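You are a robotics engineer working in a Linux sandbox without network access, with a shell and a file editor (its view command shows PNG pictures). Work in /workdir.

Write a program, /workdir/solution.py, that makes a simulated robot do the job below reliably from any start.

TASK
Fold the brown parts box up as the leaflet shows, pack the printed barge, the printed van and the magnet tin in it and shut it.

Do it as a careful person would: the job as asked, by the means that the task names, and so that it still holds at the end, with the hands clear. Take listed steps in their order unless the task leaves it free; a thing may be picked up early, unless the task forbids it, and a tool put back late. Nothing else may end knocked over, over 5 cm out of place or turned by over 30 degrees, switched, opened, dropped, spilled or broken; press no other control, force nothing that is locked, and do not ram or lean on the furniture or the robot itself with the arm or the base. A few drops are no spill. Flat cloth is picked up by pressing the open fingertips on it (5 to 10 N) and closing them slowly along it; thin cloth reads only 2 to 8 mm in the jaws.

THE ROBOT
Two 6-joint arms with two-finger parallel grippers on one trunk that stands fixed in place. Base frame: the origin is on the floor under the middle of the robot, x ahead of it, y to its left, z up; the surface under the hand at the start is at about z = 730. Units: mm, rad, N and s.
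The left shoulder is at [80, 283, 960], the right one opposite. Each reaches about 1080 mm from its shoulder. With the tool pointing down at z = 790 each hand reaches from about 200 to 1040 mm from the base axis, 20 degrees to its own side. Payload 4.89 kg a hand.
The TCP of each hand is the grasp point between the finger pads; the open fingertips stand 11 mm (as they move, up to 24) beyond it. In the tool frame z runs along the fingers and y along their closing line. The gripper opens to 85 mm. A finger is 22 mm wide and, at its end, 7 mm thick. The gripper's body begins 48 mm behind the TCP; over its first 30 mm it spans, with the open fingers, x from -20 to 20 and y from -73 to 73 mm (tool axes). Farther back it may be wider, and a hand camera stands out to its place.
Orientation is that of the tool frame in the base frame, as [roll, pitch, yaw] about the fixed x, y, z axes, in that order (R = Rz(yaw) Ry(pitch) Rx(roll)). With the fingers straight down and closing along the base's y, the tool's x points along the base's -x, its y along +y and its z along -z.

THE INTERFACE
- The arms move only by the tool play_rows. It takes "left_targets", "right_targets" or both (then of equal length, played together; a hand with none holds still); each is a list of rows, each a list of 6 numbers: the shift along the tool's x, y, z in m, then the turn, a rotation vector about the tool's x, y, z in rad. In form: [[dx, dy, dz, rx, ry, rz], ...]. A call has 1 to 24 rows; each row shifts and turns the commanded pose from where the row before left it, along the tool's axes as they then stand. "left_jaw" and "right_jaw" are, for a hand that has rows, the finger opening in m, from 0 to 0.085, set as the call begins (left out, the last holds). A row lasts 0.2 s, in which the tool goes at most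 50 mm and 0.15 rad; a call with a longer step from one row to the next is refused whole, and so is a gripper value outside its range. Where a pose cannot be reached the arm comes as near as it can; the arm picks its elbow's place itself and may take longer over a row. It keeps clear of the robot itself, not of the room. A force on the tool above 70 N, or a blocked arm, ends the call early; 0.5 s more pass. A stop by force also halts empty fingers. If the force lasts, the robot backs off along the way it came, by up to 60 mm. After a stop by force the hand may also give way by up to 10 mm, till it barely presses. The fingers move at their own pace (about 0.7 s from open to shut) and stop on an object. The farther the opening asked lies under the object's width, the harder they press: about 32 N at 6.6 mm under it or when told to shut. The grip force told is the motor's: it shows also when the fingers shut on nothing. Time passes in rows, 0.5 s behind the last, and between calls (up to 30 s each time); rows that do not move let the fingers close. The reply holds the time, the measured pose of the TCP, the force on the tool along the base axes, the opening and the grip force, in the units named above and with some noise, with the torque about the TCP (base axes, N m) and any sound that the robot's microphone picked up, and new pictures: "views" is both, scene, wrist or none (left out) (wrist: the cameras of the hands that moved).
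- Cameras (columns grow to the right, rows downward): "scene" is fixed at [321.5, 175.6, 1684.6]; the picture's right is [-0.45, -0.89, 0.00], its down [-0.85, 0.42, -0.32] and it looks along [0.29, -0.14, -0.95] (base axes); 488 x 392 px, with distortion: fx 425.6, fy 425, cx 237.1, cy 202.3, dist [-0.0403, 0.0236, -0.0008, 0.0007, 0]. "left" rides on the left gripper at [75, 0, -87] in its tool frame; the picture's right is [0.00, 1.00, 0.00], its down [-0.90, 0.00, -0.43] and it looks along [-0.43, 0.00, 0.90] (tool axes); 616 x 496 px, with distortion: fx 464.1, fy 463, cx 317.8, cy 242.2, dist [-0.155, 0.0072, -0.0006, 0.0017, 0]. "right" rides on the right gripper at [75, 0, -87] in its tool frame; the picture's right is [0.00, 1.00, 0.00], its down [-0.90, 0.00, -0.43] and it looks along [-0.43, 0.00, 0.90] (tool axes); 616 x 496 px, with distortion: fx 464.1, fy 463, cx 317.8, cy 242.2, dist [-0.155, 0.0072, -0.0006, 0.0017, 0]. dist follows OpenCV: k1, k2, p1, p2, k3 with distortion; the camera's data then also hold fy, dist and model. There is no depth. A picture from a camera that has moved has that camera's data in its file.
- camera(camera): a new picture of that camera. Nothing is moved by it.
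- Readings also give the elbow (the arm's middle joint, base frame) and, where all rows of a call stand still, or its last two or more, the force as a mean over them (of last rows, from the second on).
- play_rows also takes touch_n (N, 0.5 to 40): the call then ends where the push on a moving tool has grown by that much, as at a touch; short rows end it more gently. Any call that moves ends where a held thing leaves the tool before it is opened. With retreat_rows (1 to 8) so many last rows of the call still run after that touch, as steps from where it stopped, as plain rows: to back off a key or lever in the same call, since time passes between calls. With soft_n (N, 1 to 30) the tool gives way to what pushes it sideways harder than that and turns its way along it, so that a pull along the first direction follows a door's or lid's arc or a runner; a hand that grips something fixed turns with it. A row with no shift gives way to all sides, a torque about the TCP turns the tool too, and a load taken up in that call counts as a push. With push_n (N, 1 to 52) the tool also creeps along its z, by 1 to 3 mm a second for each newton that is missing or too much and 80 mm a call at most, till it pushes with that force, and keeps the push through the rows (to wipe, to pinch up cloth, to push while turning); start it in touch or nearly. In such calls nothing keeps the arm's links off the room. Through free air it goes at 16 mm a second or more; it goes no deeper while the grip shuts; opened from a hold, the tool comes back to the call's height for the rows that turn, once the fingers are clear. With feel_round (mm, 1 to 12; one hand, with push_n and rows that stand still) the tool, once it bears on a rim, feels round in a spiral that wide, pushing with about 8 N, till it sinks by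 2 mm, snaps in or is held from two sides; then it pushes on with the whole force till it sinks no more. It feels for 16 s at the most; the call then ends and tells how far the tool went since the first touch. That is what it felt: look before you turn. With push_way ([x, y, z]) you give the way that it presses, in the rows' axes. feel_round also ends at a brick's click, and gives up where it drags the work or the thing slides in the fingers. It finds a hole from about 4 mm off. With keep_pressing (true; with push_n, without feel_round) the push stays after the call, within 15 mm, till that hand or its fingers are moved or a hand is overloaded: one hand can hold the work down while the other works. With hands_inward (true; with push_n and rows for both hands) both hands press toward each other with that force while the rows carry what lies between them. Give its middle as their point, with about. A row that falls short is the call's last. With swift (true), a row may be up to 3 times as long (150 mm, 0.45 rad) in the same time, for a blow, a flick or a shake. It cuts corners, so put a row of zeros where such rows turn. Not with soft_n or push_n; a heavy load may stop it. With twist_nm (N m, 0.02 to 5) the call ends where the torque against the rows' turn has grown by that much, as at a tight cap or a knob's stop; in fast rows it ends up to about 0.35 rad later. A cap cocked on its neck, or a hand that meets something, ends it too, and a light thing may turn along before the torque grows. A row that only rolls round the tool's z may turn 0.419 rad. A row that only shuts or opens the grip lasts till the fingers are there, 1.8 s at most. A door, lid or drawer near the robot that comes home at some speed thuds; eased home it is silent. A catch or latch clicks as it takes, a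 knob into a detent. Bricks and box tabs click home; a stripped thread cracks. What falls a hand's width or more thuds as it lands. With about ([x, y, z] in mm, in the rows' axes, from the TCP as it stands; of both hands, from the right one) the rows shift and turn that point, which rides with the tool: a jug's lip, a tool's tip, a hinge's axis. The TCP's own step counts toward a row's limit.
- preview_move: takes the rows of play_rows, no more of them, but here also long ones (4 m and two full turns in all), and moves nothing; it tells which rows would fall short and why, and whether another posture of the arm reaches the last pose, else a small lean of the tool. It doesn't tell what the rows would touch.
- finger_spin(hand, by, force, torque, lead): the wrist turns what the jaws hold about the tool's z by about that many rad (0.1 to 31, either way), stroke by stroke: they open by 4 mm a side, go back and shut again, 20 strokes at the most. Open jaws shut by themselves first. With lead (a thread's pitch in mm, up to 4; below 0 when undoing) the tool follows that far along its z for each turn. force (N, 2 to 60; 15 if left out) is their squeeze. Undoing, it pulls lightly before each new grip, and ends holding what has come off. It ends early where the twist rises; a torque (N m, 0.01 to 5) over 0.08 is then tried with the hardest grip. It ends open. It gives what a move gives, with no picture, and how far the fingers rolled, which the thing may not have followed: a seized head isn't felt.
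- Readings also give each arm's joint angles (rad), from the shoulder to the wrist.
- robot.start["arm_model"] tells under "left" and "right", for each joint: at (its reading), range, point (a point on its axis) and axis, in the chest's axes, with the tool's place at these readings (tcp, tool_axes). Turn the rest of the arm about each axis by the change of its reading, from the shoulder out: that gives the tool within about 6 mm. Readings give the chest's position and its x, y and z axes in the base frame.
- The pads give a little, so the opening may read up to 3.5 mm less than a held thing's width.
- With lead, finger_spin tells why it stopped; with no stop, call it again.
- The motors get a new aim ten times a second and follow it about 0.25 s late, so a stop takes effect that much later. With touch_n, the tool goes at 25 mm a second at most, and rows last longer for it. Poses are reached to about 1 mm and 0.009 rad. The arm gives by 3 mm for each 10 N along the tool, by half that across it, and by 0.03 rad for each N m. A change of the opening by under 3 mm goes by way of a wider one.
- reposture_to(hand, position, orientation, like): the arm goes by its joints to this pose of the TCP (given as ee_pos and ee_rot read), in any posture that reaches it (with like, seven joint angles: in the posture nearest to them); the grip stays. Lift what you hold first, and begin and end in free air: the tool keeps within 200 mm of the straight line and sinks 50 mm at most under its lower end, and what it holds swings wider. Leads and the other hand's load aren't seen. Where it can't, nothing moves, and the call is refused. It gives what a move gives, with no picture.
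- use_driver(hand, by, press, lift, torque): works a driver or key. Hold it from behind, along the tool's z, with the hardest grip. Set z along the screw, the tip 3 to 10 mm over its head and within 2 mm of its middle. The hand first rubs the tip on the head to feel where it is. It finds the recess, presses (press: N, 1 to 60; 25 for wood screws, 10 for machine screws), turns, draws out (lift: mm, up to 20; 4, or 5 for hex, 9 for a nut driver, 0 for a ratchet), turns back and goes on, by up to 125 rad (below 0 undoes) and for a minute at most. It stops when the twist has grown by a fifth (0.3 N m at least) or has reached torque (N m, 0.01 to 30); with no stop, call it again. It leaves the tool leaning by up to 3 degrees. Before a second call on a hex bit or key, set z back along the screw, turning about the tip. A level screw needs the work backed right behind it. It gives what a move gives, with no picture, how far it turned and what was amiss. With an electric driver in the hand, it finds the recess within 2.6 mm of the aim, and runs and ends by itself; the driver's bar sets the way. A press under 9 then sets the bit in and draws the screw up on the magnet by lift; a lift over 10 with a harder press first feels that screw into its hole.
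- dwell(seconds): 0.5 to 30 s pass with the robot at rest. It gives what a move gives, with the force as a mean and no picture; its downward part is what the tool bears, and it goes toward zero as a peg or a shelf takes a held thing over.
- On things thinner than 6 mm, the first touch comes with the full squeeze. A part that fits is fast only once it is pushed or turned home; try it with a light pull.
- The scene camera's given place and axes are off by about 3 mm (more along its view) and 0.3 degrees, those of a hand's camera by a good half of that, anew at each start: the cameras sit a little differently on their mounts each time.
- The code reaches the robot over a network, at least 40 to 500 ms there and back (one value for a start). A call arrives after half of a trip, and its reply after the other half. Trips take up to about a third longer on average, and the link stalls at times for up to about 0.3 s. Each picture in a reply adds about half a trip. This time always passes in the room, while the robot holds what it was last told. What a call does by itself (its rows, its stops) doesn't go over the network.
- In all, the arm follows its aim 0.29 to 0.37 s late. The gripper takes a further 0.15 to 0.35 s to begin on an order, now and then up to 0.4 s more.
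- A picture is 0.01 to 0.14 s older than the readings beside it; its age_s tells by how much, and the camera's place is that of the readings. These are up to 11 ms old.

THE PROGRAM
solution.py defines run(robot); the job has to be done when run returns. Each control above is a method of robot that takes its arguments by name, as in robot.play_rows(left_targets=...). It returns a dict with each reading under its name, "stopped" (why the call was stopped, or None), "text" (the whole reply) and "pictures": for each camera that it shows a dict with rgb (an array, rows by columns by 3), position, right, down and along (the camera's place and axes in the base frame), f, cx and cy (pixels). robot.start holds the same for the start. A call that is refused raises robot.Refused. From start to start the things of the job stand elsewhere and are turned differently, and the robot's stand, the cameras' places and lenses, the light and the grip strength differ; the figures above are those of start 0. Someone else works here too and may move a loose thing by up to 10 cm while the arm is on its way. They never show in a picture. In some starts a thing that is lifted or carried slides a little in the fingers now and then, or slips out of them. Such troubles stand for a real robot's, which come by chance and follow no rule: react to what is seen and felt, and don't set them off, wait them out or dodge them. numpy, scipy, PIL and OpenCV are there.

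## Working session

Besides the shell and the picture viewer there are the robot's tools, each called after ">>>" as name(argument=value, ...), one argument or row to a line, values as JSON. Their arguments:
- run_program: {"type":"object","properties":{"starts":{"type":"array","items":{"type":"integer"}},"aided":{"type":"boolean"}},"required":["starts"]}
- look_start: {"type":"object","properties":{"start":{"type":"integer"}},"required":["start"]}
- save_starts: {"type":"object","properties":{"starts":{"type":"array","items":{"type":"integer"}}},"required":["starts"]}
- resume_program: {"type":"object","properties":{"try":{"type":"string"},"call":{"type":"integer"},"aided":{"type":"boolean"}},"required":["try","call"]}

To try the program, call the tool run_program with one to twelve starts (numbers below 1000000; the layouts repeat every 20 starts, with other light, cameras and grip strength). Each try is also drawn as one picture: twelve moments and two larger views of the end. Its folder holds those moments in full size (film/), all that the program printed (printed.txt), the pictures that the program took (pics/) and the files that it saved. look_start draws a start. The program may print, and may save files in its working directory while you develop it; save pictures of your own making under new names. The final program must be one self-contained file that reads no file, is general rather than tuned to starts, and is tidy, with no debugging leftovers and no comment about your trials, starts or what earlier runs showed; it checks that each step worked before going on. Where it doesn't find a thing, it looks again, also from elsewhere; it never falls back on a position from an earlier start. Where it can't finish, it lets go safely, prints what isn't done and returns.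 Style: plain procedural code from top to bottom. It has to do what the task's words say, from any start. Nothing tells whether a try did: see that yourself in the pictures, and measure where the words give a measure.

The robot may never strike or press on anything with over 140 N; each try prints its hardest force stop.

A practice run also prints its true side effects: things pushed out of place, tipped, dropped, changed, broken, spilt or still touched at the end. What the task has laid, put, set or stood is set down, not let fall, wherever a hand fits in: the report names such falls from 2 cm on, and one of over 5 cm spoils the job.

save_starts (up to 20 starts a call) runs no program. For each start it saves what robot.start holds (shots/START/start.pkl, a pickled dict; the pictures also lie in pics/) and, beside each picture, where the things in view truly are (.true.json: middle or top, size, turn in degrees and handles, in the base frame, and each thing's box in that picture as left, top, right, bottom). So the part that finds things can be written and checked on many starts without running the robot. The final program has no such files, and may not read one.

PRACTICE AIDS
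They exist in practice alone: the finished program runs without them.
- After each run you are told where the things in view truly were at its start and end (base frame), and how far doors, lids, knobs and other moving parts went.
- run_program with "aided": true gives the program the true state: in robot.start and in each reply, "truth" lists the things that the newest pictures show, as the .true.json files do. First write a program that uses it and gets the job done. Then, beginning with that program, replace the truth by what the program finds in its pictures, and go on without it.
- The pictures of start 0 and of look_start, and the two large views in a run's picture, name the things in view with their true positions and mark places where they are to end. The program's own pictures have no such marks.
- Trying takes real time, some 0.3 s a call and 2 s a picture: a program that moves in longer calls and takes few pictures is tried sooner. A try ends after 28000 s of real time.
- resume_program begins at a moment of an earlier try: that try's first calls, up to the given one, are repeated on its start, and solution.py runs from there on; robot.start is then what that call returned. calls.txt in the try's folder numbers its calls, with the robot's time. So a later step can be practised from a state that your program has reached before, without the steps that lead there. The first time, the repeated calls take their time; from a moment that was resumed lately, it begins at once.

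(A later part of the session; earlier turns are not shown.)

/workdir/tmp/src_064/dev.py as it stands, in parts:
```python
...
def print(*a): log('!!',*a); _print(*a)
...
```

```bash
cd /workdir && diff tmp/solution_064.py tmp/solution_069.py | head -400
```

```text
63a64
> STANDING_LID = {'back wall': 47, 'lid': 27}
137,140c138,141
< def box_faces(folds):
<     """Both faces of every panel in the box frame, for the given crease angles."""
<     frames, faces = {}, {}
<     for name, (parent, crease, out, outline) in PANELS.items():
---
> def panel_frames(folds):
>     """For every panel, what takes it from the flat blank to its place at the given crease angles."""
>     frames = {}
>     for name, (parent, crease, out, _) in PANELS.items():
146,148c147,153
<         corners = [(x, y, z) for z in (0, CARD) for x, y in outline]
<         faces[name] = carried(frames[name], corners).reshape(2, -1, 3)
<     return faces
---
>     return frames
> 
> 
> def box_faces(folds):
>     """Both faces of every panel in the box frame, for the given crease angles."""
>     return {name: carried(frame, [(x, y, z) for z in (0, CARD) for x, y in PANELS[name][3]]).reshape(2, -1, 3)
>             for name, frame in panel_frames(folds).items()}
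611a617,675
> def astride_lid(side, way, middle, angle, lean, width, ahead=0):
>     """Jaws at a wing of the standing lid, leaning out from the wing's crease in a plane at this angle to the lid.
> 
>     The fingers' leading corners lie either side of a point given as (outward, forward) from the crease.
>     The lid is taken to be pushed forward by the angle `ahead` at each of its two creases.
>     """
>     cos, sin = heading(angle)
>     outward, upward = np.array([side * cos, 0, sin]), np.array([0, 1, 0])
>     cos, sin = heading(lean)
>     x, z = outward * cos - upward * sin, -outward * sin - upward * cos
>     tip = np.array([side * (77 + middle[0]), 177, CARD / 2 + middle[1]]) + 11 * x
>     lid = panel_frames({name: fold + ahead for name, fold in STANDING_LID.items()})['lid']
>     return lid @ pose(tip - z * tip_depth(width), np.column_stack([way * x, np.cross(z, way * x), z]))
> 
> 
> def wing_twist(side, way):
>     """Turn a gripped wing about its crease, a little past square, and ease it back."""
>     path = np.array([astride_lid(side, way, 15 * heading(angle), angle, 33, CARD) for angle in range(0, 106, 7)])
>     return path, path[:7:-1]
> 
> 
> def wing_hem(side, way):
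>     """Back the lid with one finger, and bring the other round a half-folded wing."""
>     return np.array([astride_lid(side, way, middle, angle, lean, 32, 3) for middle, angle, lean in (
>         ((24, -22), -45, 20), ((7, -16), -45, 20), ((6, 9), -45, 20), ((2, 12), -32, 24), ((-3, 13), -18, 28),
>         ((-9, 14), -6, 33))])
> 
> 
> def wing_pinch(side, way):
>     """Slide the jaws on till the wing lies in them, press it flat, and let it go: the poses and the openings."""
>     return [(astride_lid(side, way, middle, 0, 38, width, 3), width)
>             for middle, width in (((-14, 9), 22), ((-33, 9), 22), ((-33, 2.5), 8.5), ((-33, 18), 72))]
> 
> 
> def astride_flap(wall, lid, flap, way, tip=(16, 0), width=CARD):
>     """Jaws across the flap, with their middle at a point (outward, inward) from its crease."""
>     middle = np.array([0, 219.6 + tip[0] + tip_depth(width), CARD / 2 + tip[1]])
>     return panel_frames({'back wall': wall, 'lid': lid, 'flap': flap})['flap'] @ pose(
>         middle, [[way, 0, 0], [0, 0, -1], [0, way, 0]])
> 
> 
> def under_flap(way):
>     """Bring one finger in along the table under the flap's raised edge, and the other over it."""
>     last = astride_flap(0, 0, 55, way, (16, 13), 30)
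>     return np.array([shifted(last, offset) for offset in ((0, 33, 45), (0, 33, -4), (0, 15, -4), (0, 0, 0))])
> 
> 
> def lid_lift(grip):
>     """Swing the flat lid up from this grip on its flap, which straightens on the way."""
>     grip = np.linalg.inv(panel_frames({'flap': 50})['flap']) @ grip
>     return np.array([panel_frames({'lid': lid, 'flap': max(50 - lid, 25)})['flap'] @ grip for lid in range(0, 61, 5)])
> 
> 
> def flap_twist(way):
>     """Turn the gripped flap square to the standing lid, and ease it back; the lid gives way to the wrist."""
>     return [np.array([astride_flap(*folds, way, (14, 0)) for folds in np.linspace(first, last, 9)])
>             for first, last in (((47, 27, 25), (27, 14, 92)), ((27, 14, 92), (46, 26, 50)))]
> 
> 
671,673c735,747
<     crease, out = (77 * side, 176), (side, 0)
<     paths = [[fingers(crease, out, (43.5, 0))], sweep_path(crease, out, 37.5, 170, depth=9)]
<     return step(out, holds_at((-14 * side, 162), (-side, 0)), [(133 * side, 176)], paths)
---
>     ways = []
>     for way in (1, -1):
>         twist, back = wing_twist(side, way)
>         leaving = wing_pinch(side, way)[-1][0]
>         ways.append([[backed(twist[0], 50)], twist, [backed(back[-1], 50)], wing_hem(side, way),
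>                      [leaving, backed(leaving, 60)]])
>     turned = [fingers((0, -58), heading(-90 - side * turn), (0, 54), 45, 1) for turn in (30, 60, 90)]
>     return step((side, 0), np.array([WALL_HOLD, *turned]), [], *ways)
> 
> 
> def flap_step():
>     return step(BACK, WALL_HOLD[None], [], *[
>         [[backed(twist[0], 50)], twist, [back[-1], backed(back[-1], 50)]] for twist, back in map(flap_twist, (1, -1))])
684a759,763
>     'edge': step(BACK, holds_at((0, 145), FRONT), [(0, 275)], [[at_back((202, 0), 0)], [at_back((176, 34), 0)]]),
>     'lid': step(BACK, WALL_HOLD[None], [(0, 275)], *[
>         [under_flap(way)[:2], lid_lift(astride_flap(0, 0, 50, way)),
>          [backed(RAISE_BACK_WALL[0], 30)], RAISE_BACK_WALL, LEAVE_BACK_WALL]
>         for way in (1, -1)]),
687,689c766
<     'flap': step(BACK, holds_at((0, 145), FRONT), [(0, 275)], [[at_back((202, 0), 0)], [at_back((176, 34), 0)]]),
<     'lid': step(BACK, WALL_HOLD[None], [(0, 275)],
<                 [[at_back((205, 5), 0)], [backed(RAISE_BACK_WALL[0], 30)], RAISE_BACK_WALL, LEAVE_BACK_WALL]),
---
>     'flap': flap_step(),
691a769
> LID_STEPS = ['edge', 'lid', 'right wing', 'left wing', 'flap', 'shut']
770,772c848,850
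< def must_tow():
<     """Whether the box has to be moved by its front wall, for standing wings leave no room to press on it."""
<     return 'right wing' in state.folds
---
> def lid_stands():
>     """Whether the lid stands off the table.  It then leaves no room to slide the box by pressing on it."""
>     return carried(panel_frames(state.folds)['lid'], (0, 219.6, 0))[2] > 35
844c922
<         cost += np.inf if 'lid' in names and not state.packed and packing_reach(place) < 10 else 0
---
>         cost += np.inf if 'flap' in names and not state.packed and packing_reach(place) < 10 else 0
852c930
<         if cost < least and (not any(change) or (tow_grip if must_tow() else slide_holds)(place)):
---
>         if cost < least and (not any(change) or (tow_grip if lid_stands() else slide_holds)(place)):
1537c1615
<             (tow_box if must_tow() else slide_box)(place)
---
>             (tow_box if lid_stands() else slide_box)(place)
1639c1717
< def fold_over(hand, path, seconds):
---
> def fold_over(hand, path):
1644c1722
<     wait(seconds)
---
>     wait(8)
1656c1734
<         fold_over(roles.worker, sweep_path(crease, out, WALL, 160), 8)
---
>         fold_over(roles.worker, sweep_path(crease, out, WALL, 160))
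1791,1798c1869,1873
< def fold_wing(label):
<     """Fold a wing in while the lid still lies on the table, which backs it."""
<     name, side = f'{label} wing', SIDES[label]
<     crease, out = (77 * side, 176), (side, 0)
<     roles = begin(name, (90 * side, 120))
<     lift_edge(roles.worker, crease, out, 37.5)
<     fold_over(roles.worker, sweep_path(crease, out, 37.5, 170, depth=9), 2)
<     state.folds[name] = 96
---
> def lift_lid_edge():
>     """Tip the flap's edge up off the table, so that the lid can be picked up by it."""
>     roles = begin('edge', (0, 190))
>     lift_edge(roles.worker, (0, 219.6), BACK, 37.4, top=55)
>     state.folds['flap'] = 25
1800c1875
<     confirm([name], (0, 110))
---
>     inspect(focus=(0, 110))
1803,1809c1878,1903
< def lift_flap():
<     """Start the flap's crease.  It has to stay springy, for it holds the shut lid by its pressure."""
<     roles = begin('flap', (0, 190))
<     lift_edge(roles.worker, (0, 219.6), BACK, 37.4, top=65)
<     state.folds['flap'] = 30
<     end(roles)
<     inspect(focus=(0, 110))
---
> def holds_card(hand):
>     return 1.2 < opening(hand) < 2 * CARD
> 
> 
> def pick_lid_up(hand, way):
>     """Grip the flat lid by its flap and swing it up, pressing toward its crease so that the box stays down."""
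>     path = placed(under_flap(way))
>     travel(hand, path[0], jaw=30)
>     move(hand, path, 4)
>     move(hand, placed(astride_flap(0, 0, 50, way, (16, 3), 12)), 4, rest=3, jaw=12)
>     move(hand, state.aim[hand], rest=6, jaw=0)
>     if not holds_card(hand):
>         state.folds['flap'] = 0
>         raise Trouble('the fingers missed the flap')
>     for _ in range(6):
>         push = force(hand, level(BACK))
>         if push > 7:
>             break
>         nudge(hand, box_way(level(FRONT)) * min(3, (10 - push) / 2.5), 2, rest=3)
>     else:
>         raise Trouble('the lid does not bear on the fingers')
>     path = placed(lid_lift(np.linalg.inv(table_frame(state.box)) @ state.aim[hand]))
>     move(hand, [*path, *path[:6:-1]], 10, rest=1)
>     state.folds['lid'] = 28
>     move(hand, state.aim[hand], rest=4, jaw=40)
>     retreat(hand, backed(state.aim[hand], 50))
1813c1907
<     """Fold the flap up, lift the lid by its root, and fold the back wall up against the ears."""
---
>     """Pick the lid up, get behind it, and fold the back wall up against the ears."""
1815,1816c1909,1910
<         make_room(['flap', 'lid', 'shut'])
<         lift_flap()
---
>         make_room(LID_STEPS)
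>         lift_lid_edge()
1819,1834c1913,1914
<     if state.folds.get('back wall', 0) + state.folds.get('lid', 0) < 15:
<         path = placed(sweep_path((0, 219.6), BACK, 37.4, 84, lean=0))
<         travel(hand, raised(path[0], 50))
<         glide(hand, raised(path[0], 5), 10)
<         move(hand, path, 5, rest=4)
<         if state.folds['flap'] < 51 and force(hand, level(BACK)) < 1.1:
<             state.folds['flap'] = 0
<             raise Trouble('the flap does not bear on the fingers')
<         state.folds['flap'] = 51
<         move(hand, placed(at_back((165.5, 8), 0)), 4, rest=2)
<         edge = placed(at_back((158.6, 0), 0))
<         edge[2, 3] = touch_down(hand) + 0.5
<         if not push_and_lift(hand, edge, BACK, LID, 60, 8):
<             raise Trouble('the lid would not come up')
<         nudge(hand, box_way((0, 75, 0)), 10)
<         state.folds['lid'] = 28
---
>     if not lid_stands():
>         pick_lid_up(hand, roles.way)
1836,1837c1916,1917
<     travel(hand, backed(path[0], 30))
<     state.folds.update({'back wall': 47, 'lid': 27})
---
>     travel(hand, backed(path[0], 30), jaw=0)
>     state.folds.update(STANDING_LID)
1846a1927,1975
> def twist_panel(hand, name, paths):
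>     """Grip a panel of the standing lid, turn it along one path, ease it back along the other, and let it go."""
>     twist, back = map(placed, paths)
>     travel(hand, backed(twist[0], 50), jaw=70)
>     move(hand, twist[0], 10)
>     move(hand, twist[0], rest=6, jaw=0)
>     if holds_card(hand):
>         move(hand, twist, 10, rest=6)
>     if not holds_card(hand):
>         raise Trouble(f'the fingers do not hold the {name}')
>     move(hand, back, 10, rest=1)
>     move(hand, state.aim[hand], rest=4, jaw=40)
>     retreat(hand, backed(state.aim[hand], 50))
> 
> 
> def fold_wing(label):
>     """Fold a wing of the standing lid in: turn it halfway in the jaws, then pinch it flat against the lid."""
>     name, side = f'{label} wing', SIDES[label]
>     roles = begin(name, (40 * side, 40), 35)
>     hand, way = roles.worker, roles.way
>     if state.folds.get(name, 0) < 40:
>         twist_panel(hand, name, wing_twist(side, way))
>         state.folds[name] = 56
>     path = placed(wing_hem(side, way))
>     travel(hand, path[0], jaw=32)
>     move(hand, path, 4)
>     *closing, (leaving, wide) = wing_pinch(side, way)
>     for place, width in closing:
>         move(hand, placed(place), 4, rest=3, jaw=width)
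>     wait(2.5)
>     pinched = opening(hand) < 13
>     move(hand, placed(leaving), 4, rest=3, jaw=wide)
>     retreat(hand, backed(state.aim[hand], 60))
>     if not pinched:
>         raise Trouble(f'the {name} jams in the jaws')
>     state.folds[name] = 96
>     end(roles)
>     confirm([name], (0, 60), 20)
> 
> 
> def fold_flap():
>     """Fold the flap in.  It has to stay springy, for it holds the shut lid by its pressure."""
>     roles = begin('flap', (0, 60))
>     twist_panel(roles.worker, 'flap', flap_twist(roles.way))
>     state.folds['flap'] = 50
>     end(roles)
>     inspect(focus=(0, 0))
> 
> 
1934c2063
<         state.folds.update({'back wall': 47, 'lid': 27, 'flap': 51})
---
>         state.folds.update(STANDING_LID, flap=50)
1962,1964c2091,2093
<     if state.aim[hand][2, 3] < state.table + 170:
<         if opening(hand) > 4:
<             move(hand, state.aim[hand], rest=4, jaw=min(85, opening(hand) + 14))
---
>     if state.aim[hand][2, 3] < state.table + 200:
>         if opening(hand) > 1.2:
>             move(hand, state.aim[hand], rest=4, jaw=min(85, opening(hand) + (14 if opening(hand) > 10 else 30)))
2005c2134
<     tray, lid = ['right side', 'left side', 'front'], ['right wing', 'left wing', 'flap', 'lid', 'shut']
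---
>     tray, lid = ['right side', 'left side', 'front'], LID_STEPS
2014,2017c2143,2147
<         ('fold the right wing', lid, ['right wing'], fold_wing, 'right'),
<         ('fold the left wing', lid[1:], ['left wing'], fold_wing, 'left'),
<         ('crease the flap', lid[2:], [], lift_flap),
<         ('raise the back wall', lid[3:], ['back wall', 'lid'], raise_back_wall),
---
>         ('lift the edge of the lid', lid, [], lift_lid_edge),
>         ('raise the back wall', lid[1:], ['back wall', 'lid'], raise_back_wall),
>         ('fold the right wing', lid[2:], ['right wing'], fold_wing, 'right'),
>         ('fold the left wing', lid[3:], ['left wing'], fold_wing, 'left'),
>         ('fold the flap', lid[4:], ['back wall', 'lid'], fold_flap),
2019c2149
<         ('shut the lid', lid[4:], ['back wall', 'lid', 'flap'], shut_lid),
---
>         ('shut the lid', lid[5:], ['back wall', 'lid', 'flap'], shut_lid),
```

View /workdir/tmp/a.png

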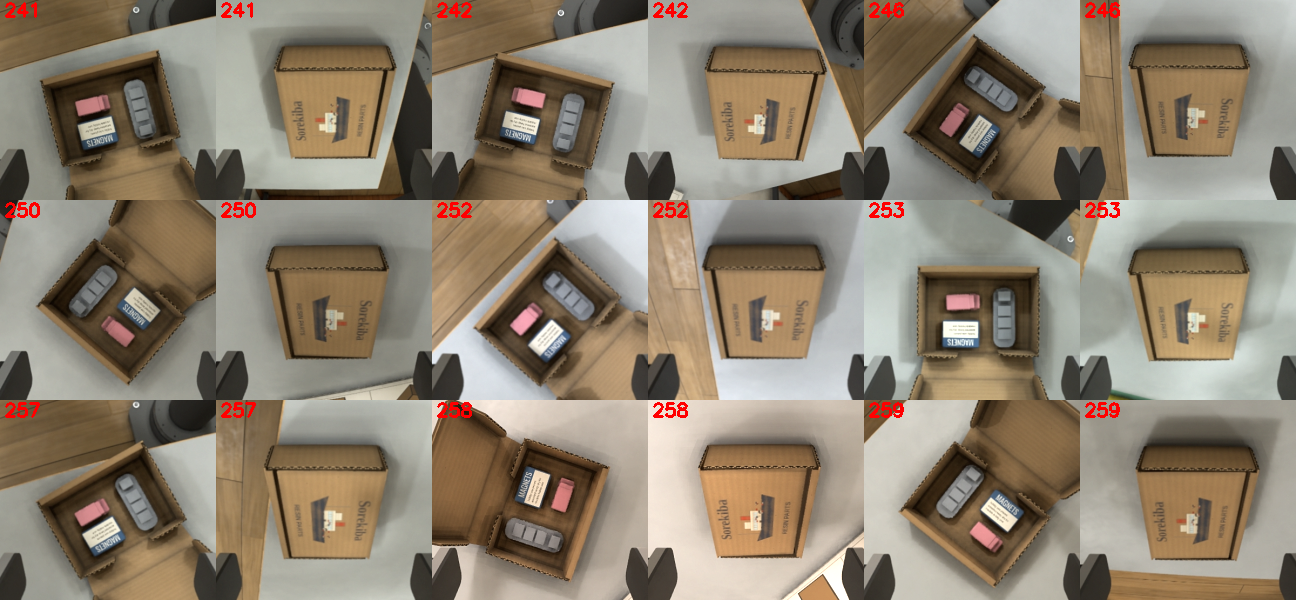

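```bash
cd /workdir; ls pics | head; ls runs | tail -20
```

```text
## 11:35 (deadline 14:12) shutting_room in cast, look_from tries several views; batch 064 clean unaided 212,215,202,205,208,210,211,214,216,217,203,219
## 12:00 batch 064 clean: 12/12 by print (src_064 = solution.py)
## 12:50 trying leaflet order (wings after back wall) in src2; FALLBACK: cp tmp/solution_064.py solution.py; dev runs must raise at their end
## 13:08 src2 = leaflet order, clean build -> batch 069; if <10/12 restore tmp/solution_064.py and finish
066_start159
067_start101
067_start110
067_start122
067_start153
068_start101
068_start104
068_start110
069_start241
069_start242
069_start243
069_start246
069_start250
069_start252
069_start253
069_start254
069_start255
069_start257
069_start258
069_start259
```

```bash
cd /workdir && for s in 243 254 255 257; do echo "== $s"; cut -c1-170 runs/069_start$s/printed.txt | head -30; done; python3 - <<'E'
import re
s=open('solution.py').read()
for n in ['travel','best_route','begin','cast','make_room','attempt','let_go','step','best_place','routes']:
    m=re.search(r'^def %s\(.*?(?=^def |^class |\Z)'%n,s,re.S|re.M)
    if m: print(m.group(0).rstrip()+'\n')
E
sed -n '2098,2167p' solution.py; ls tmp/*.py dev | tr '\n' ' '
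```

```text
== 243
fold_wing: the right hand has no free way
fold_wing: the right hand has no free way
fold_wing: the right hand has no free way
fold_wing: the right hand has no free way
fold_wing: the right hand has no free way
fold_wing: the right hand has no free way
Not done: fold the left wing, fold the flap, pack the van, pack the barge, pack the tin, shut the lid, take the hands away
== 254
raise_back_wall: the back wall did not stay folded
raise_back_wall: the back wall did not stay folded
raise_back_wall: the back wall did not stay folded
raise_back_wall: the back wall did not stay folded
raise_back_wall: the back wall did not stay folded
fold_wing: the right hand has no free way
fold_wing: the right hand has no free way
fold_wing: the right hand has no free way
fold_wing: the right hand has no free way
fold_wing: the right hand has no free way
fold_wing: the right hand has no free way
Not done: fold the right wing, fold the left wing, fold the flap, pack the van, pack the barge, pack the tin, shut the lid, take the hands away
== 255
lift_lid_edge: there is no room on the table to go on
fold_wing: the left arm fell short
fold_wing: the left arm fell short
fold_wing: the left arm fell short
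fold_wing: the left arm fell short
fold_wing: the left arm fell short
fold_wing: the left arm fell short
Not done: fold the right wing, fold the left wing, fold the flap, pack the van, pack the barge, pack the tin, shut the lid, take the hands away
== 257
fold_wing: the right hand has no free way
fold_wing: the right hand has no free way
fold_wing: the right hand has no free way
fold_wing: the right hand has no free way
fold_wing: the right hand has no free way
The box is folded, packed and shut.
def travel(hand, target, jaw=None):
    """Take a hand to a pose through free air."""
    route = best_route(hand, target, jaw)
    if not route.free:
        raise Trouble(f'the {hand} hand has no free way')
    glide(hand, route.path, jaw=jaw)

def best_route(hand, target, jaw=None):
    """Poses that take a hand to a target, and by how much they keep clear of all things.

    A route may begin and end with less room than is wanted on the way.
    """
    start, obstacles, other = state.aim[hand], things(state.load), spheres_now(OTHER[hand])
    width = np.clip(max(opening(hand), jaw or 0), 0, 85)
    ample, least = (25, -20) if state.load else (12, -12)
    options = []
    for route in routes(hand, start, target):
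        legs = [blend(hand, a, b) for a, b in zip(route, route[1:]) if not np.allclose(a, b)]
        path = np.concatenate([start[None], *legs, target[None]])
        from_things = cloud_gap(*arm_spheres(hand, path, width)[:2], obstacles)
        room = np.array([from_things, np.minimum(from_things, clearance(hand, path, width, other=other))])
        steps = np.arange(len(path))
        wanted = np.minimum(room[:, :1] + steps, room[:, -1:] + steps[::-1]) - 2
        margin = (room - np.minimum(wanted, ample)).min()
        sound = margin >= least and within_reach(hand, path)
        options.append(SimpleNamespace(path=path[1:], margin=margin, free=margin >= least, sound=sound))
        if sound and margin >= 0:
            break
    return max(options, key=lambda option: (option.sound, option.margin))

def begin(name, focus, push=25):
    """Pin the box for a step, and let the working hand see exactly where it lies."""
    roles, expected = cast(name, state.box), state.box
    if roles.room < -6:
        raise Trouble('there is no room to work')
    park(roles.worker)
    pin(roles.holder, placed(roles.hold), push)
    out = bearing(STEPS[name].out)
    views = [placed(pose(level(focus + further * heading(out), height), tool_axes(heading(out + turn))))
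             for turns in ((0, 30, -30, 60, -60), (90, -90))
             for height, further, turn in product((230, 170, 120), (0, 35, 70, -35), turns)]
    for _ in range(3):
        if see_box(look_from(roles.worker, views)):
            break
        views = [view for view in views if np.linalg.norm(apart(state.aim[roles.worker], view)[0]) > 50]
    else:
        raise Trouble('the box is not to be seen')
    if not near(state.box, expected, 12, 6):
        raise Trouble('the box is not where it was seen')
    return roles

def cast(name, place):
    """The best worker, hold and way for a step with the box at this place, and the room they leave."""
    task, frame = STEPS[name], table_frame(place)
    options = []
    for worker in HANDS:
        holder = OTHER[worker]
        holding_room = np.minimum(*(clearance(holder, frame @ poses, 0, [state.scenery])
                                    for poses in (task.holds, approach(task.holds))))
        for way, poses in zip((1, -1), task.ways):
            working_room = clearance(worker, frame @ poses, 0, [state.scenery]).min()
            if 'front' in name and working_room > -20:
                working_room = min(working_room, wall_top_room(holder, way, frame).max())
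            if name == 'shut':
                working_room = min(working_room, shutting_room(holder, frame))
            for index, hold in enumerate(frame @ task.holds):
                room = min(working_room, holding_room[index])
                if room > -20:
                    room = min(room, clearance(worker, frame @ poses, other=arm_spheres(holder, hold[None])).min())
                options.append((min(room, 25) - 0.5 * index, room, worker, index, way))
    _, room, worker, index, way = max(options)
    return SimpleNamespace(room=room, worker=worker, holder=OTHER[worker], hold=task.holds[index], way=way)

def make_room(names):
    """Move items aside and slide the box, as far as these steps need it."""
    for _ in range(12):
        settled = names[0] in state.plan and near(state.box, state.plan[names[0]], 7, 3)
        place = state.box if settled else best_place(names)
        state.plan = dict.fromkeys(names, state.plan[names[0]] if settled else place)
        zone = keep_out(names, place)
        hindering = [name for name, spot in state.items.items() if not in_box(spot) and in_the_way(zone, name, spot)]
        for name in hindering:
            loosen(name)
            shift_item(name, free_spot(name, zone))
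        if np.any(place != state.box):
            (tow_box if lid_stands() else slide_box)(place)
        elif hindering:
            inspect()
        else:
            return
    raise Trouble('the box does not stay where it is put')


# ------------------------------------------------------------------------------------- folding

def let_go(hand):
    """Set down what a hand holds, and take it off the work."""
    if state.load and hand == state.carrier:
        state.load = None
        if opening(hand) > 10:
            move(hand, raised(state.aim[hand], state.table + 18 - state.aim[hand][2, 3]), 4, touch_n=2.5)
    if hand == state.pinning:
        unpin()
    if state.aim[hand][2, 3] < state.table + 200:
        if opening(hand) > 1.2:
            move(hand, state.aim[hand], rest=4, jaw=min(85, opening(hand) + (14 if opening(hand) > 10 else 30)))
        retreat(hand, backed(state.aim[hand], 90), 10)

def step(out, holds, footing, *ways):
    """What the planner needs to know of a step: the way out, the holder's choices, the points where
    the worker needs the table, and for each way to do it the worker's paths."""
    return SimpleNamespace(out=out, holds=holds, footing=footing,
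                           ways=[np.concatenate([[*path[::3], path[-1]] for path in paths]) for paths in ways])

def best_place(names):
    """The place, as near as may be, where the table and the arms allow these steps."""
    outline = np.concatenate([faces[0] for faces in box_faces(state.folds).values()])
    footing = np.array([level(point) for name in names for point in STEPS[name].footing]
                       + [(x, y, 0) for x in (-75, 75) for y in (-55, 55)])
    shifts = np.mgrid[-300:301:15, -300:301:15].reshape(2, -1).T
    travel, reluctance = np.linalg.norm(shifts, axis=1), 80 if state.packed else 20
    options = []
    for turn in (0, 20, -20, 40, -40, 60, -60, 80, -80):
        frame = table_frame(state.box + (0, 0, turn))
        room = on_map(state.room, shifts[:, None] + carried(frame, footing)[:, :2]).min(1)
        gap = on_map(state.gap, shifts[:, None] + carried(frame, outline)[:, :2]).min(1)
        cost = (0.2 * travel + reluctance * ((travel > 0) | (turn != 0)) + 25 * (turn != 0) + 0.5 * abs(turn)
                + 4 * np.maximum(12 - room, 0) + 4 * np.maximum(12 - gap, 0))
        options += [(cost[i], *shifts[i], turn) for i in np.flatnonzero((room > 0) & (gap > 0))]
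    least, best = np.inf, None
    for cost, *change in sorted(options)[:1500]:
        if cost >= least:
            break
        place = state.box + change
        gaps = [on_map(state.gap, carried(table_frame(between), outline)).min() for between in slide_path(place)]
        cost += np.inf if min(gaps) < min(gaps[0], 5) else 0
        cost += np.inf if 'flap' in names and not state.packed and packing_reach(place) < 10 else 0
        for name in names[::-1]:
            if cost < least:
                room = cast(name, place).room
                cost += np.inf if room < 0 else 6 * max(7 - room, 0)
        if cost < least:
            zone = keep_out(names, place)
            cost += 30 * sum(in_the_way(zone, *item) for item in state.items.items())
        if cost < least and (not any(change) or (tow_grip if lid_stands() else slide_holds)(place)):
            least, best = cost, place
    if best is None:
        raise Trouble('there is no room on the table to go on')
    return best


# -------------------------------------------------------------------------------------- motion

def routes(hand, start, end):
    """Waypoints worth trying between two poses, the plainest first."""
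    def above(point, height):
        return raised(point, max(0, state.table + height - point[2, 3]))

    yield [start, end]
    if state.load:
        for angle in (-90, -45, -135, 0, 180):
            via = pose(level(state.box[:2] + 170 * heading(state.box[2] + angle), start[2, 3]), end[:3, :3])
            if on_map(state.room, via[:3, 3]) > 10:
                yield [start, via, end]
    for height in (130, 220, 310):
        yield [start, above(start, height), above(end, height), end]
    yield [start, backed(start, 60), backed(end, 80), end]
    for height, (x, y) in product((220, 310), ((0, 130), (-130, 130), (-130, 0), (-130, 260), (0, 260), (130, 130))):
        aside = (x, y * HANDS[hand], 0)
        first, last = above(start, height), above(end, height)
        yield [start, first, shifted(first, aside), shifted(last, aside), last, end]
        yield [start, shifted(first, aside), shifted(last, aside), backed(end, 80), end]

    """Find the box, the angles of the unsure creases and the loose items afresh."""
    if state.items:
        park_both()
        scene, folds = take_picture('scene'), state.folds
        see_box(scene)
        state.folds = folds
        at_the_box = note_items(inspect(), ITEMS, state.box, 150, 1.0)
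        locate_items([name for name in ITEMS if name not in at_the_box | state.packed], scene)


def persevere(steps, creases, action, *arguments):
    """Make room for these steps and do the action; after trouble, look again and try anew."""
    state.unsure = []
    for attempt in range(1, TRIES + 1):
        try:
            if attempt > 1:
                look_again()
            if steps:
                make_room(steps)
            return action(*arguments)
        except Trouble as trouble:
            print(f'{action.__name__}: {trouble}')
            state.unsure = creases
            for hand in sorted(HANDS, key=lambda hand: hand == state.pinning):
                with suppress(Trouble):
                    let_go(hand)
            if attempt == TRIES:
                raise


def find_everything():
    locate_items(list(ITEMS), survey())


def jobs():
    """The job's parts in order: words, the steps to make room for, the creases at stake, the action."""
    tray, lid = ['right side', 'left side', 'front'], LID_STEPS
    right, left = ([f'{label} {part}' for part in ('side', 'front ear', 'back ear')] for label in SIDES)
    return [
        ('find the box and the items', [], [], find_everything),
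        ('fold the right side', tray, right[:1], fold_side, 'right'),
        ('fold the left side', tray, left[:1], fold_side, 'left'),
        ('fold the right ears', tray, right, fold_ears, 'right'),
        ('fold the left ears', tray[1:], left, fold_ears, 'left'),
        ('fold and lock the front wall', tray[2:], list(LOCKED_FRONT), fold_front),
        ('lift the edge of the lid', lid, [], lift_lid_edge),
        ('raise the back wall', lid[1:], ['back wall', 'lid'], raise_back_wall),
        ('fold the right wing', lid[2:], ['right wing'], fold_wing, 'right'),
        ('fold the left wing', lid[3:], ['left wing'], fold_wing, 'left'),
        ('fold the flap', lid[4:], ['back wall', 'lid'], fold_flap),
        *[(f'pack the {name}', [], [], pack, *list(ITEMS)[:count]) for count, name in enumerate(ITEMS, 1)],
        ('shut the lid', lid[5:], ['back wall', 'lid', 'flap'], shut_lid),
        ('take the hands away', [], [], park_both),
    ]


def run(robot):
    start(robot)
    left = jobs()
    try:
        while left:
            persevere(*left[0][1:])
            left.pop(0)
    except Trouble:
        for hand in HANDS:
            with suppress(Trouble):
                park(hand)
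        print('Not done: ' + ', '.join(job[0] for job in left))
    else:
        print('The box is folded, packed and shut.')
tmp/e1.py tmp/e10.py tmp/e11.py tmp/e50.py tmp/e9.py tmp/ed1.py tmp/ed2.py tmp/ends.py tmp/f1.py tmp/f2.py tmp/f3.py tmp/inj.py tmp/inj2.py tmp/lay.py tmp/mo.py tmp/mock.py tmp/mont.py tmp/new.py tmp/off.py tmp/sh1.py tmp/solution_064.py tmp/solution_069.py tmp/sub.py tmp/t1.py tmp/t10.py tmp/t11.py tmp/t2.py tmp/t3.py tmp/t4.py tmp/t5.py tmp/t6.py tmp/t7.py tmp/t8.py tmp/t9.py tmp/v1.py tmp/v2.py tmp/v3.py tmp/v4.py tmp/v5.py tmp/v6.py tmp/vis.py tmp/w1.py tmp/w2.py tmp/w3.py tmp/w4.py tmp/w5.py tmp/x.py  dev: all.py all_t.py drop.py drop.sh drop_t.py e1.py e10.py e2.py e3.py e4.py e5.py e6.py e7.py e8.py e9.py f1.py f2.py f3.py f4.py f5.py g1.py g2.py k1.py k2.py lib0.py r.sh res.py s1.py w1.py x1.py 
```

```bash
cd /workdir && cat tmp/w5.py | head -50; echo ----; cat tmp/off.py | head -40; echo ---; ls runs/069_start243; for s in 243 254 255; do echo == $s; tail -22 runs/069_start$s/calls.txt | cut -c1-200; done; python3 - <<'E'
import re
s=open('solution.py').read()
for n in ['things','within_reach','clearance','look_from','start','blend','glide','pin']:
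    m=re.search(r'^def %s\(.*?(?=^def |^class |\Z)'%n,s,re.S|re.M)
    if m: print(m.group(0).rstrip()+'\n')
E
```

```text
from w1 import sub,swap
swap('p5_paths.py','flap_twist','''
def flap_twist(way):
    """Turn the gripped flap square to the standing lid, and ease it back; the lid gives way to the wrist."""
    return [np.array([astride_flap(*folds, way, (14, 0)) for folds in np.linspace(first, last, 9)])
            for first, last in (((47, 27, 25), (27, 14, 92)), ((27, 14, 92), (46, 26, 50)))]
''')
sub('p5_paths.py',"""    'flap': step(BACK, WALL_HOLD[None], [], *[
        [[backed(flap_twist(way)[0], 50)], flap_twist(way), [backed(astride_flap(47, 27, 45, way), 50)]]
        for way in (1, -1)]),
""","")
sub('p5_paths.py',"""    'right wing': wing_step(1),
    'left wing': wing_step(-1),
""","")
sub('p5_paths.py',"    'shut': step(","    'right wing': wing_step(1),\n    'left wing': wing_step(-1),\n    'flap': flap_step(),\n    'shut': step(")
swap('p5_paths.py','wing_step','''
def wing_step(side):
    ways = []
    for way in (1, -1):
        twist, back = wing_twist(side, way)
        leaving = wing_pinch(side, way)[-1][0]
        ways.append([[backed(twist[0], 50)], twist, [backed(back[-1], 50)], wing_hem(side, way),
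                     [leaving, backed(leaving, 60)]])
    turned = [fingers((0, -58), heading(-90 - side * turn), (0, 54), 45, 1) for turn in (30, 60, 90)]
    return step((side, 0), np.array([WALL_HOLD, *turned]), [], *ways)


def flap_step():
    return step(BACK, WALL_HOLD[None], [], *[
        [[backed(twist[0], 50)], twist, [back[-1], backed(back[-1], 50)]] for twist, back in map(flap_twist, (1, -1))])
''')
swap('p5_paths.py','wing_twist','''
def wing_twist(side, way):
    """Turn a gripped wing about its crease, a little past square, and ease it back."""
    path = np.array([astride_lid(side, way, 15 * heading(angle), angle, 33, CARD) for angle in range(0, 106, 7)])
    return path, path[:7:-1]
''')
swap('p6_plan.py','must_tow','''
def lid_stands():
    """Whether the lid stands off the table.  It then leaves no room to slide the box by pressing on it."""
    return carried(panel_frames(state.folds)['lid'], (0, 219.6, 0))[2] > 35
''')
sub('p6_plan.py',"must_tow()","lid_stands()")
sub('p8_steps.py',"must_tow()","lid_stands()")
sub('p6_plan.py',"'lid' in names and not","'flap' in names and not")
sub('p8_steps.py',"if state.folds.get('back wall', 0) + state.folds.get('lid', 0) < 15:","if not lid_stands():")
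swap('p8_steps.py','twist_panel','''
def twist_panel(hand, name, paths):
    """Grip a panel of the standing lid, turn it along one path, ease it back along the other, and let it go."""
    twist, back = map(placed, paths)
----
import sys,glob,pickle,json,time,numpy as np,cv2
np.set_printoptions(suppress=True,precision=1,linewidth=200)
exec(''.join(open(f).read() for f in sorted(glob.glob('/workdir/src/p[0-9]*.py'))))
def start(k):
    s=pickle.load(open(f'/workdir/shots/{k}/start.pkl','rb'))
    state.reading=s; state.table=730.; state.box=None; state.folds={}
    pic=dict(s['pictures']['scene'])
    pic['arms']=[(c,r+4) for h in HANDS for C,R,_ in [spheres_now(h)] for c,r in zip(C[0],R)]
    t=json.load(open(f'/workdir/shots/{k}/pics/000_scene.true.json')); t=t['things'] if isinstance(t,dict) else t
    return pic,{x['name']:x for x in t}
def show(view):
    g=view.light-(view.tint[...,0]-view.tint[...,1])/3
    im=np.clip(np.exp(np.dstack([g-view.tint[...,1],g,g+view.tint[...,0]]))-4,0,255).astype(np.uint8)
    im[~view.seen]//=3
    return im
def mont(ims,cols,f='/workdir/tmp/a.png'):
    while len(ims)%cols: ims.append(ims[0]*0)
    cv2.imwrite(f,np.vstack([np.hstack(ims[i:i+cols]) for i in range(0,len(ims),cols)]))
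def setup(k):
    pic,T=start(k); pic['name']='scene'
    b=max([fit_box(pic,p,{}) for p in search_box(pic,(550,0),550)],key=lambda x:x.agreement)
    tr=T['brown parts box']; off=np.array(tr['centre'][:2])-b.place[:2]
    pic['position']=np.array(pic['position'])+level(off); state.box=b.place+level(off); state.colours={'scene':b.colour}
    for n in ('bare','covered','leaflets','mat'): setattr(state,n,np.zeros((640,640),bool))
    add_to_map(pic); finish_map()
    return pic,T
NAMES={'van':'printed van','tin':'magnet tin','barge':'printed barge'}

from PIL import Image
def loadpic(run,name,jaw=0):
    j=json.load(open(f'/workdir/runs/{run}/pics/{name}.json')); j['rgb']=np.array(Image.open(f'/workdir/runs/{run}/pics/{name}.png').convert('RGB'))
    j['name']=cam=name.split('_')[1]; j['position']=np.array(j['position'],float); j['arms']=[]
    if cam!='scene':
        M=np.array([[0,1,0],[-0.9,0,-0.43],[-0.43,0,0.9]]); A=np.array([j['right'],j['down'],j['along']])
        U,_,V=np.linalg.svd(A.T@M); Rm=U@V
        P=pose(j['position']-Rm@(75,0,-87),Rm); C,R,_=arm_spheres(cam,P[None],jaw); j['arms']=[(c,r+4) for c,r in zip(C[0],R)]
    return j
def load(run,j):
    n,d=pickle.load(open(f'/workdir/runs/{run}/ck_{j}.pkl','rb')); vars(state).update(d)

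---
calls.txt
film
film.png
pics
printed.txt
solution.py
== 243
662 1641.8 s play_rows
663 1645.0 s dwell
664 1647.5 s play_rows
665 1649.7 s play_rows
666 1652.1 s play_rows
667 1653.7 s play_rows
668 1656.1 s play_rows
669 1658.4 s play_rows
670 1658.6 s preview_move
671 1664.2 s play_rows
672 1665.2 s play_rows
673 1665.4 s preview_move
674 1665.6 s preview_move
675 1665.8 s preview_move
676 1666.0 s preview_move
677 1666.2 s preview_move
678 1666.4 s preview_move
679 1666.6 s preview_move
680 1666.8 s preview_move
681 1667.0 s preview_move
682 1672.6 s play_rows
683 1677.0 s play_rows
== 254
667 1919.6 s play_rows
668 1920.1 s camera
669 1920.9 s preview_move
670 1926.2 s play_rows
671 1926.7 s camera
672 1934.0 s preview_move
673 1939.2 s play_rows
674 1939.6 s preview_move
675 1945.4 s play_rows
676 1948.9 s play_rows
677 1950.6 s play_rows
678 1951.0 s preview_move
679 1956.9 s play_rows
680 1959.3 s play_rows
681 1959.6 s camera
682 1962.2 s play_rows
683 1965.7 s play_rows
684 1966.1 s preview_move
685 1971.6 s play_rows
686 1972.1 s preview_move
687 1978.0 s play_rows
688 1980.5 s play_rows
== 255
539 1369.7 s play_rows
540 1370.0 s camera
541 1370.5 s preview_move
542 1375.9 s play_rows
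543 1376.2 s camera
544 1382.1 s preview_move
545 1386.3 s play_rows
546 1386.5 s camera
547 1388.0 s preview_move
548 1391.4 s play_rows
549 1391.6 s preview_move
550 1391.9 s preview_move
551 1392.1 s preview_move
552 1392.4 s preview_move
553 1392.7 s preview_move
554 1392.9 s preview_move
555 1393.2 s preview_move
556 1398.9 s play_rows
557 1399.9 s play_rows
558 1400.1 s preview_move
559 1405.8 s play_rows
560 1407.2 s play_rows
def things(without=None):
    """Point clouds of all that a hand must keep clear of."""
    points = [item_points(name, place) for name, place in state.items.items() if name != without]
    if state.box is not None:
        points.append(carried(table_frame(state.box), box_points(state.folds)))
    return [state.scenery] + ([cKDTree(np.concatenate(points))] if points else [])

def within_reach(hand, path):
    """Whether the robot itself expects to follow a path that begins at the hand's aim."""
    poses = path[np.linspace(0, len(path) - 1, min(len(path), 25)).round().astype(int)]
    rows = [row_between(first, second) for first, second in zip(poses, poses[1:])]
    try:
        return 'fall short' not in state.robot.preview_move(**{hand + '_targets': rows})['text']
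    except state.robot.Refused:
        return False

def clearance(hand, poses, opening=0.0, obstacles=(), other=None):
    """For each pose, the arm's least distance from its limits, itself, the obstacles and the other arm."""
    centres, radii, spare = arm_spheres(hand, np.reshape(poses, (-1, 4, 4)), opening)
    beyond_bar = np.maximum(centres[..., [0, 2]] - [160, 800], 0)
    gaps = [spare, (np.linalg.norm(beyond_bar, axis=-1) - radii).min(1), cloud_gap(centres, radii, obstacles),
            least_gap(centres[:, HAND_SPHERES], radii[HAND_SPHERES],
                      centres[:, UPPER_ARM_SPHERES], radii[UPPER_ARM_SPHERES])]
    if other is not None:
        gaps.append(least_gap(centres, radii, *other[:2]))
    return np.min(gaps, axis=0)

def look_from(hand, poses, jaw=0):
    """Take a hand's picture from the first of these poses that has room and a free way to it."""
    room = clearance(hand, np.array(poses), jaw, things(), spheres_now(OTHER[hand]))
    for index in np.argsort(-np.minimum(room, 10), kind='stable')[:min(6, np.sum(room >= 0))]:
        route = best_route(hand, poses[index], jaw)
        if route.free:
            glide(hand, route.path, jaw=jaw)
            return take_picture(hand)
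    raise Trouble(f'the {hand} hand cannot look there')

def start(robot):
    state.robot, state.reading = robot, robot.start
    state.aim = {hand: measured(hand) for hand in HANDS}
    state.zero = {hand: np.zeros(3) for hand in HANDS}
    state.mounts = {name: np.zeros(3) for name in ('scene', *HANDS)}
    state.table, state.lowest, state.box, state.clicks = 730.0, np.inf, None, 0
    state.folds, state.items, state.colours, state.plan = {}, {}, {}, {}
    state.packed, state.unsure, state.shunned = set(), [], []
    state.load = state.carrier = state.pinning = None
    state.scenery = cKDTree(np.zeros((1, 3)))
    size = int(2 * MAP_HALF * CELL)
    state.bare, state.covered, state.leaflets, state.mat = np.zeros((4, size, size), bool)

def blend(hand, start, end):
    """Poses from one to the other, with the wrist spinning the way that keeps it inside its range."""
    spins = arm_joints(hand, np.array([start, end])).spin
    tilt = np.degrees(np.linalg.norm(end[:3, 2] - start[:3, 2]))
    count = 2 + int(max(np.linalg.norm(end[:3, 3] - start[:3, 3]) / 35, (abs(spins[1] - spins[0]) + tilt) / 6))
    poses = np.linspace(start, end, count)
    along = poses[:, :3, 2] = unit(poses[:, :3, 2])
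    link = arm_joints(hand, poses).link
    cos, sin = heading(np.linspace(*spins, count))[:, :, None]
    poses[:, :3, 0] = -link * cos - np.cross(along, link) * sin
    poses[:, :3, 1] = np.cross(along, poses[:, :3, 0])
    return poses[1:]

def glide(hand, poses, stride=40, **options):
    """A move through free air that has to arrive."""
    retreat(hand, poses, stride, **options)
    if np.linalg.norm(apart(state.aim[hand], np.reshape(poses, (-1, 4, 4))[-1])[0]) > 20:
        raise Trouble(f'the {hand} arm fell short')

def pin(hand, hold, push=25):
    """Press the box down with shut fingers, from a pose just over it, and keep pressing."""
    travel(hand, approach(hold), jaw=0)
    if move(hand, hold, 10, touch_n=5):
        raise Trouble('the box is not where it was seen')
    state.pinning = hand
    move(hand, state.aim[hand], rest=2, push_n=push, push_way=(-hold[2, :3]).tolist(), keep_pressing=True)
    if not 2 < hold[2, 3] - measured(hand)[2, 3] < 22:
        raise Trouble('the box is not where it was seen')
```

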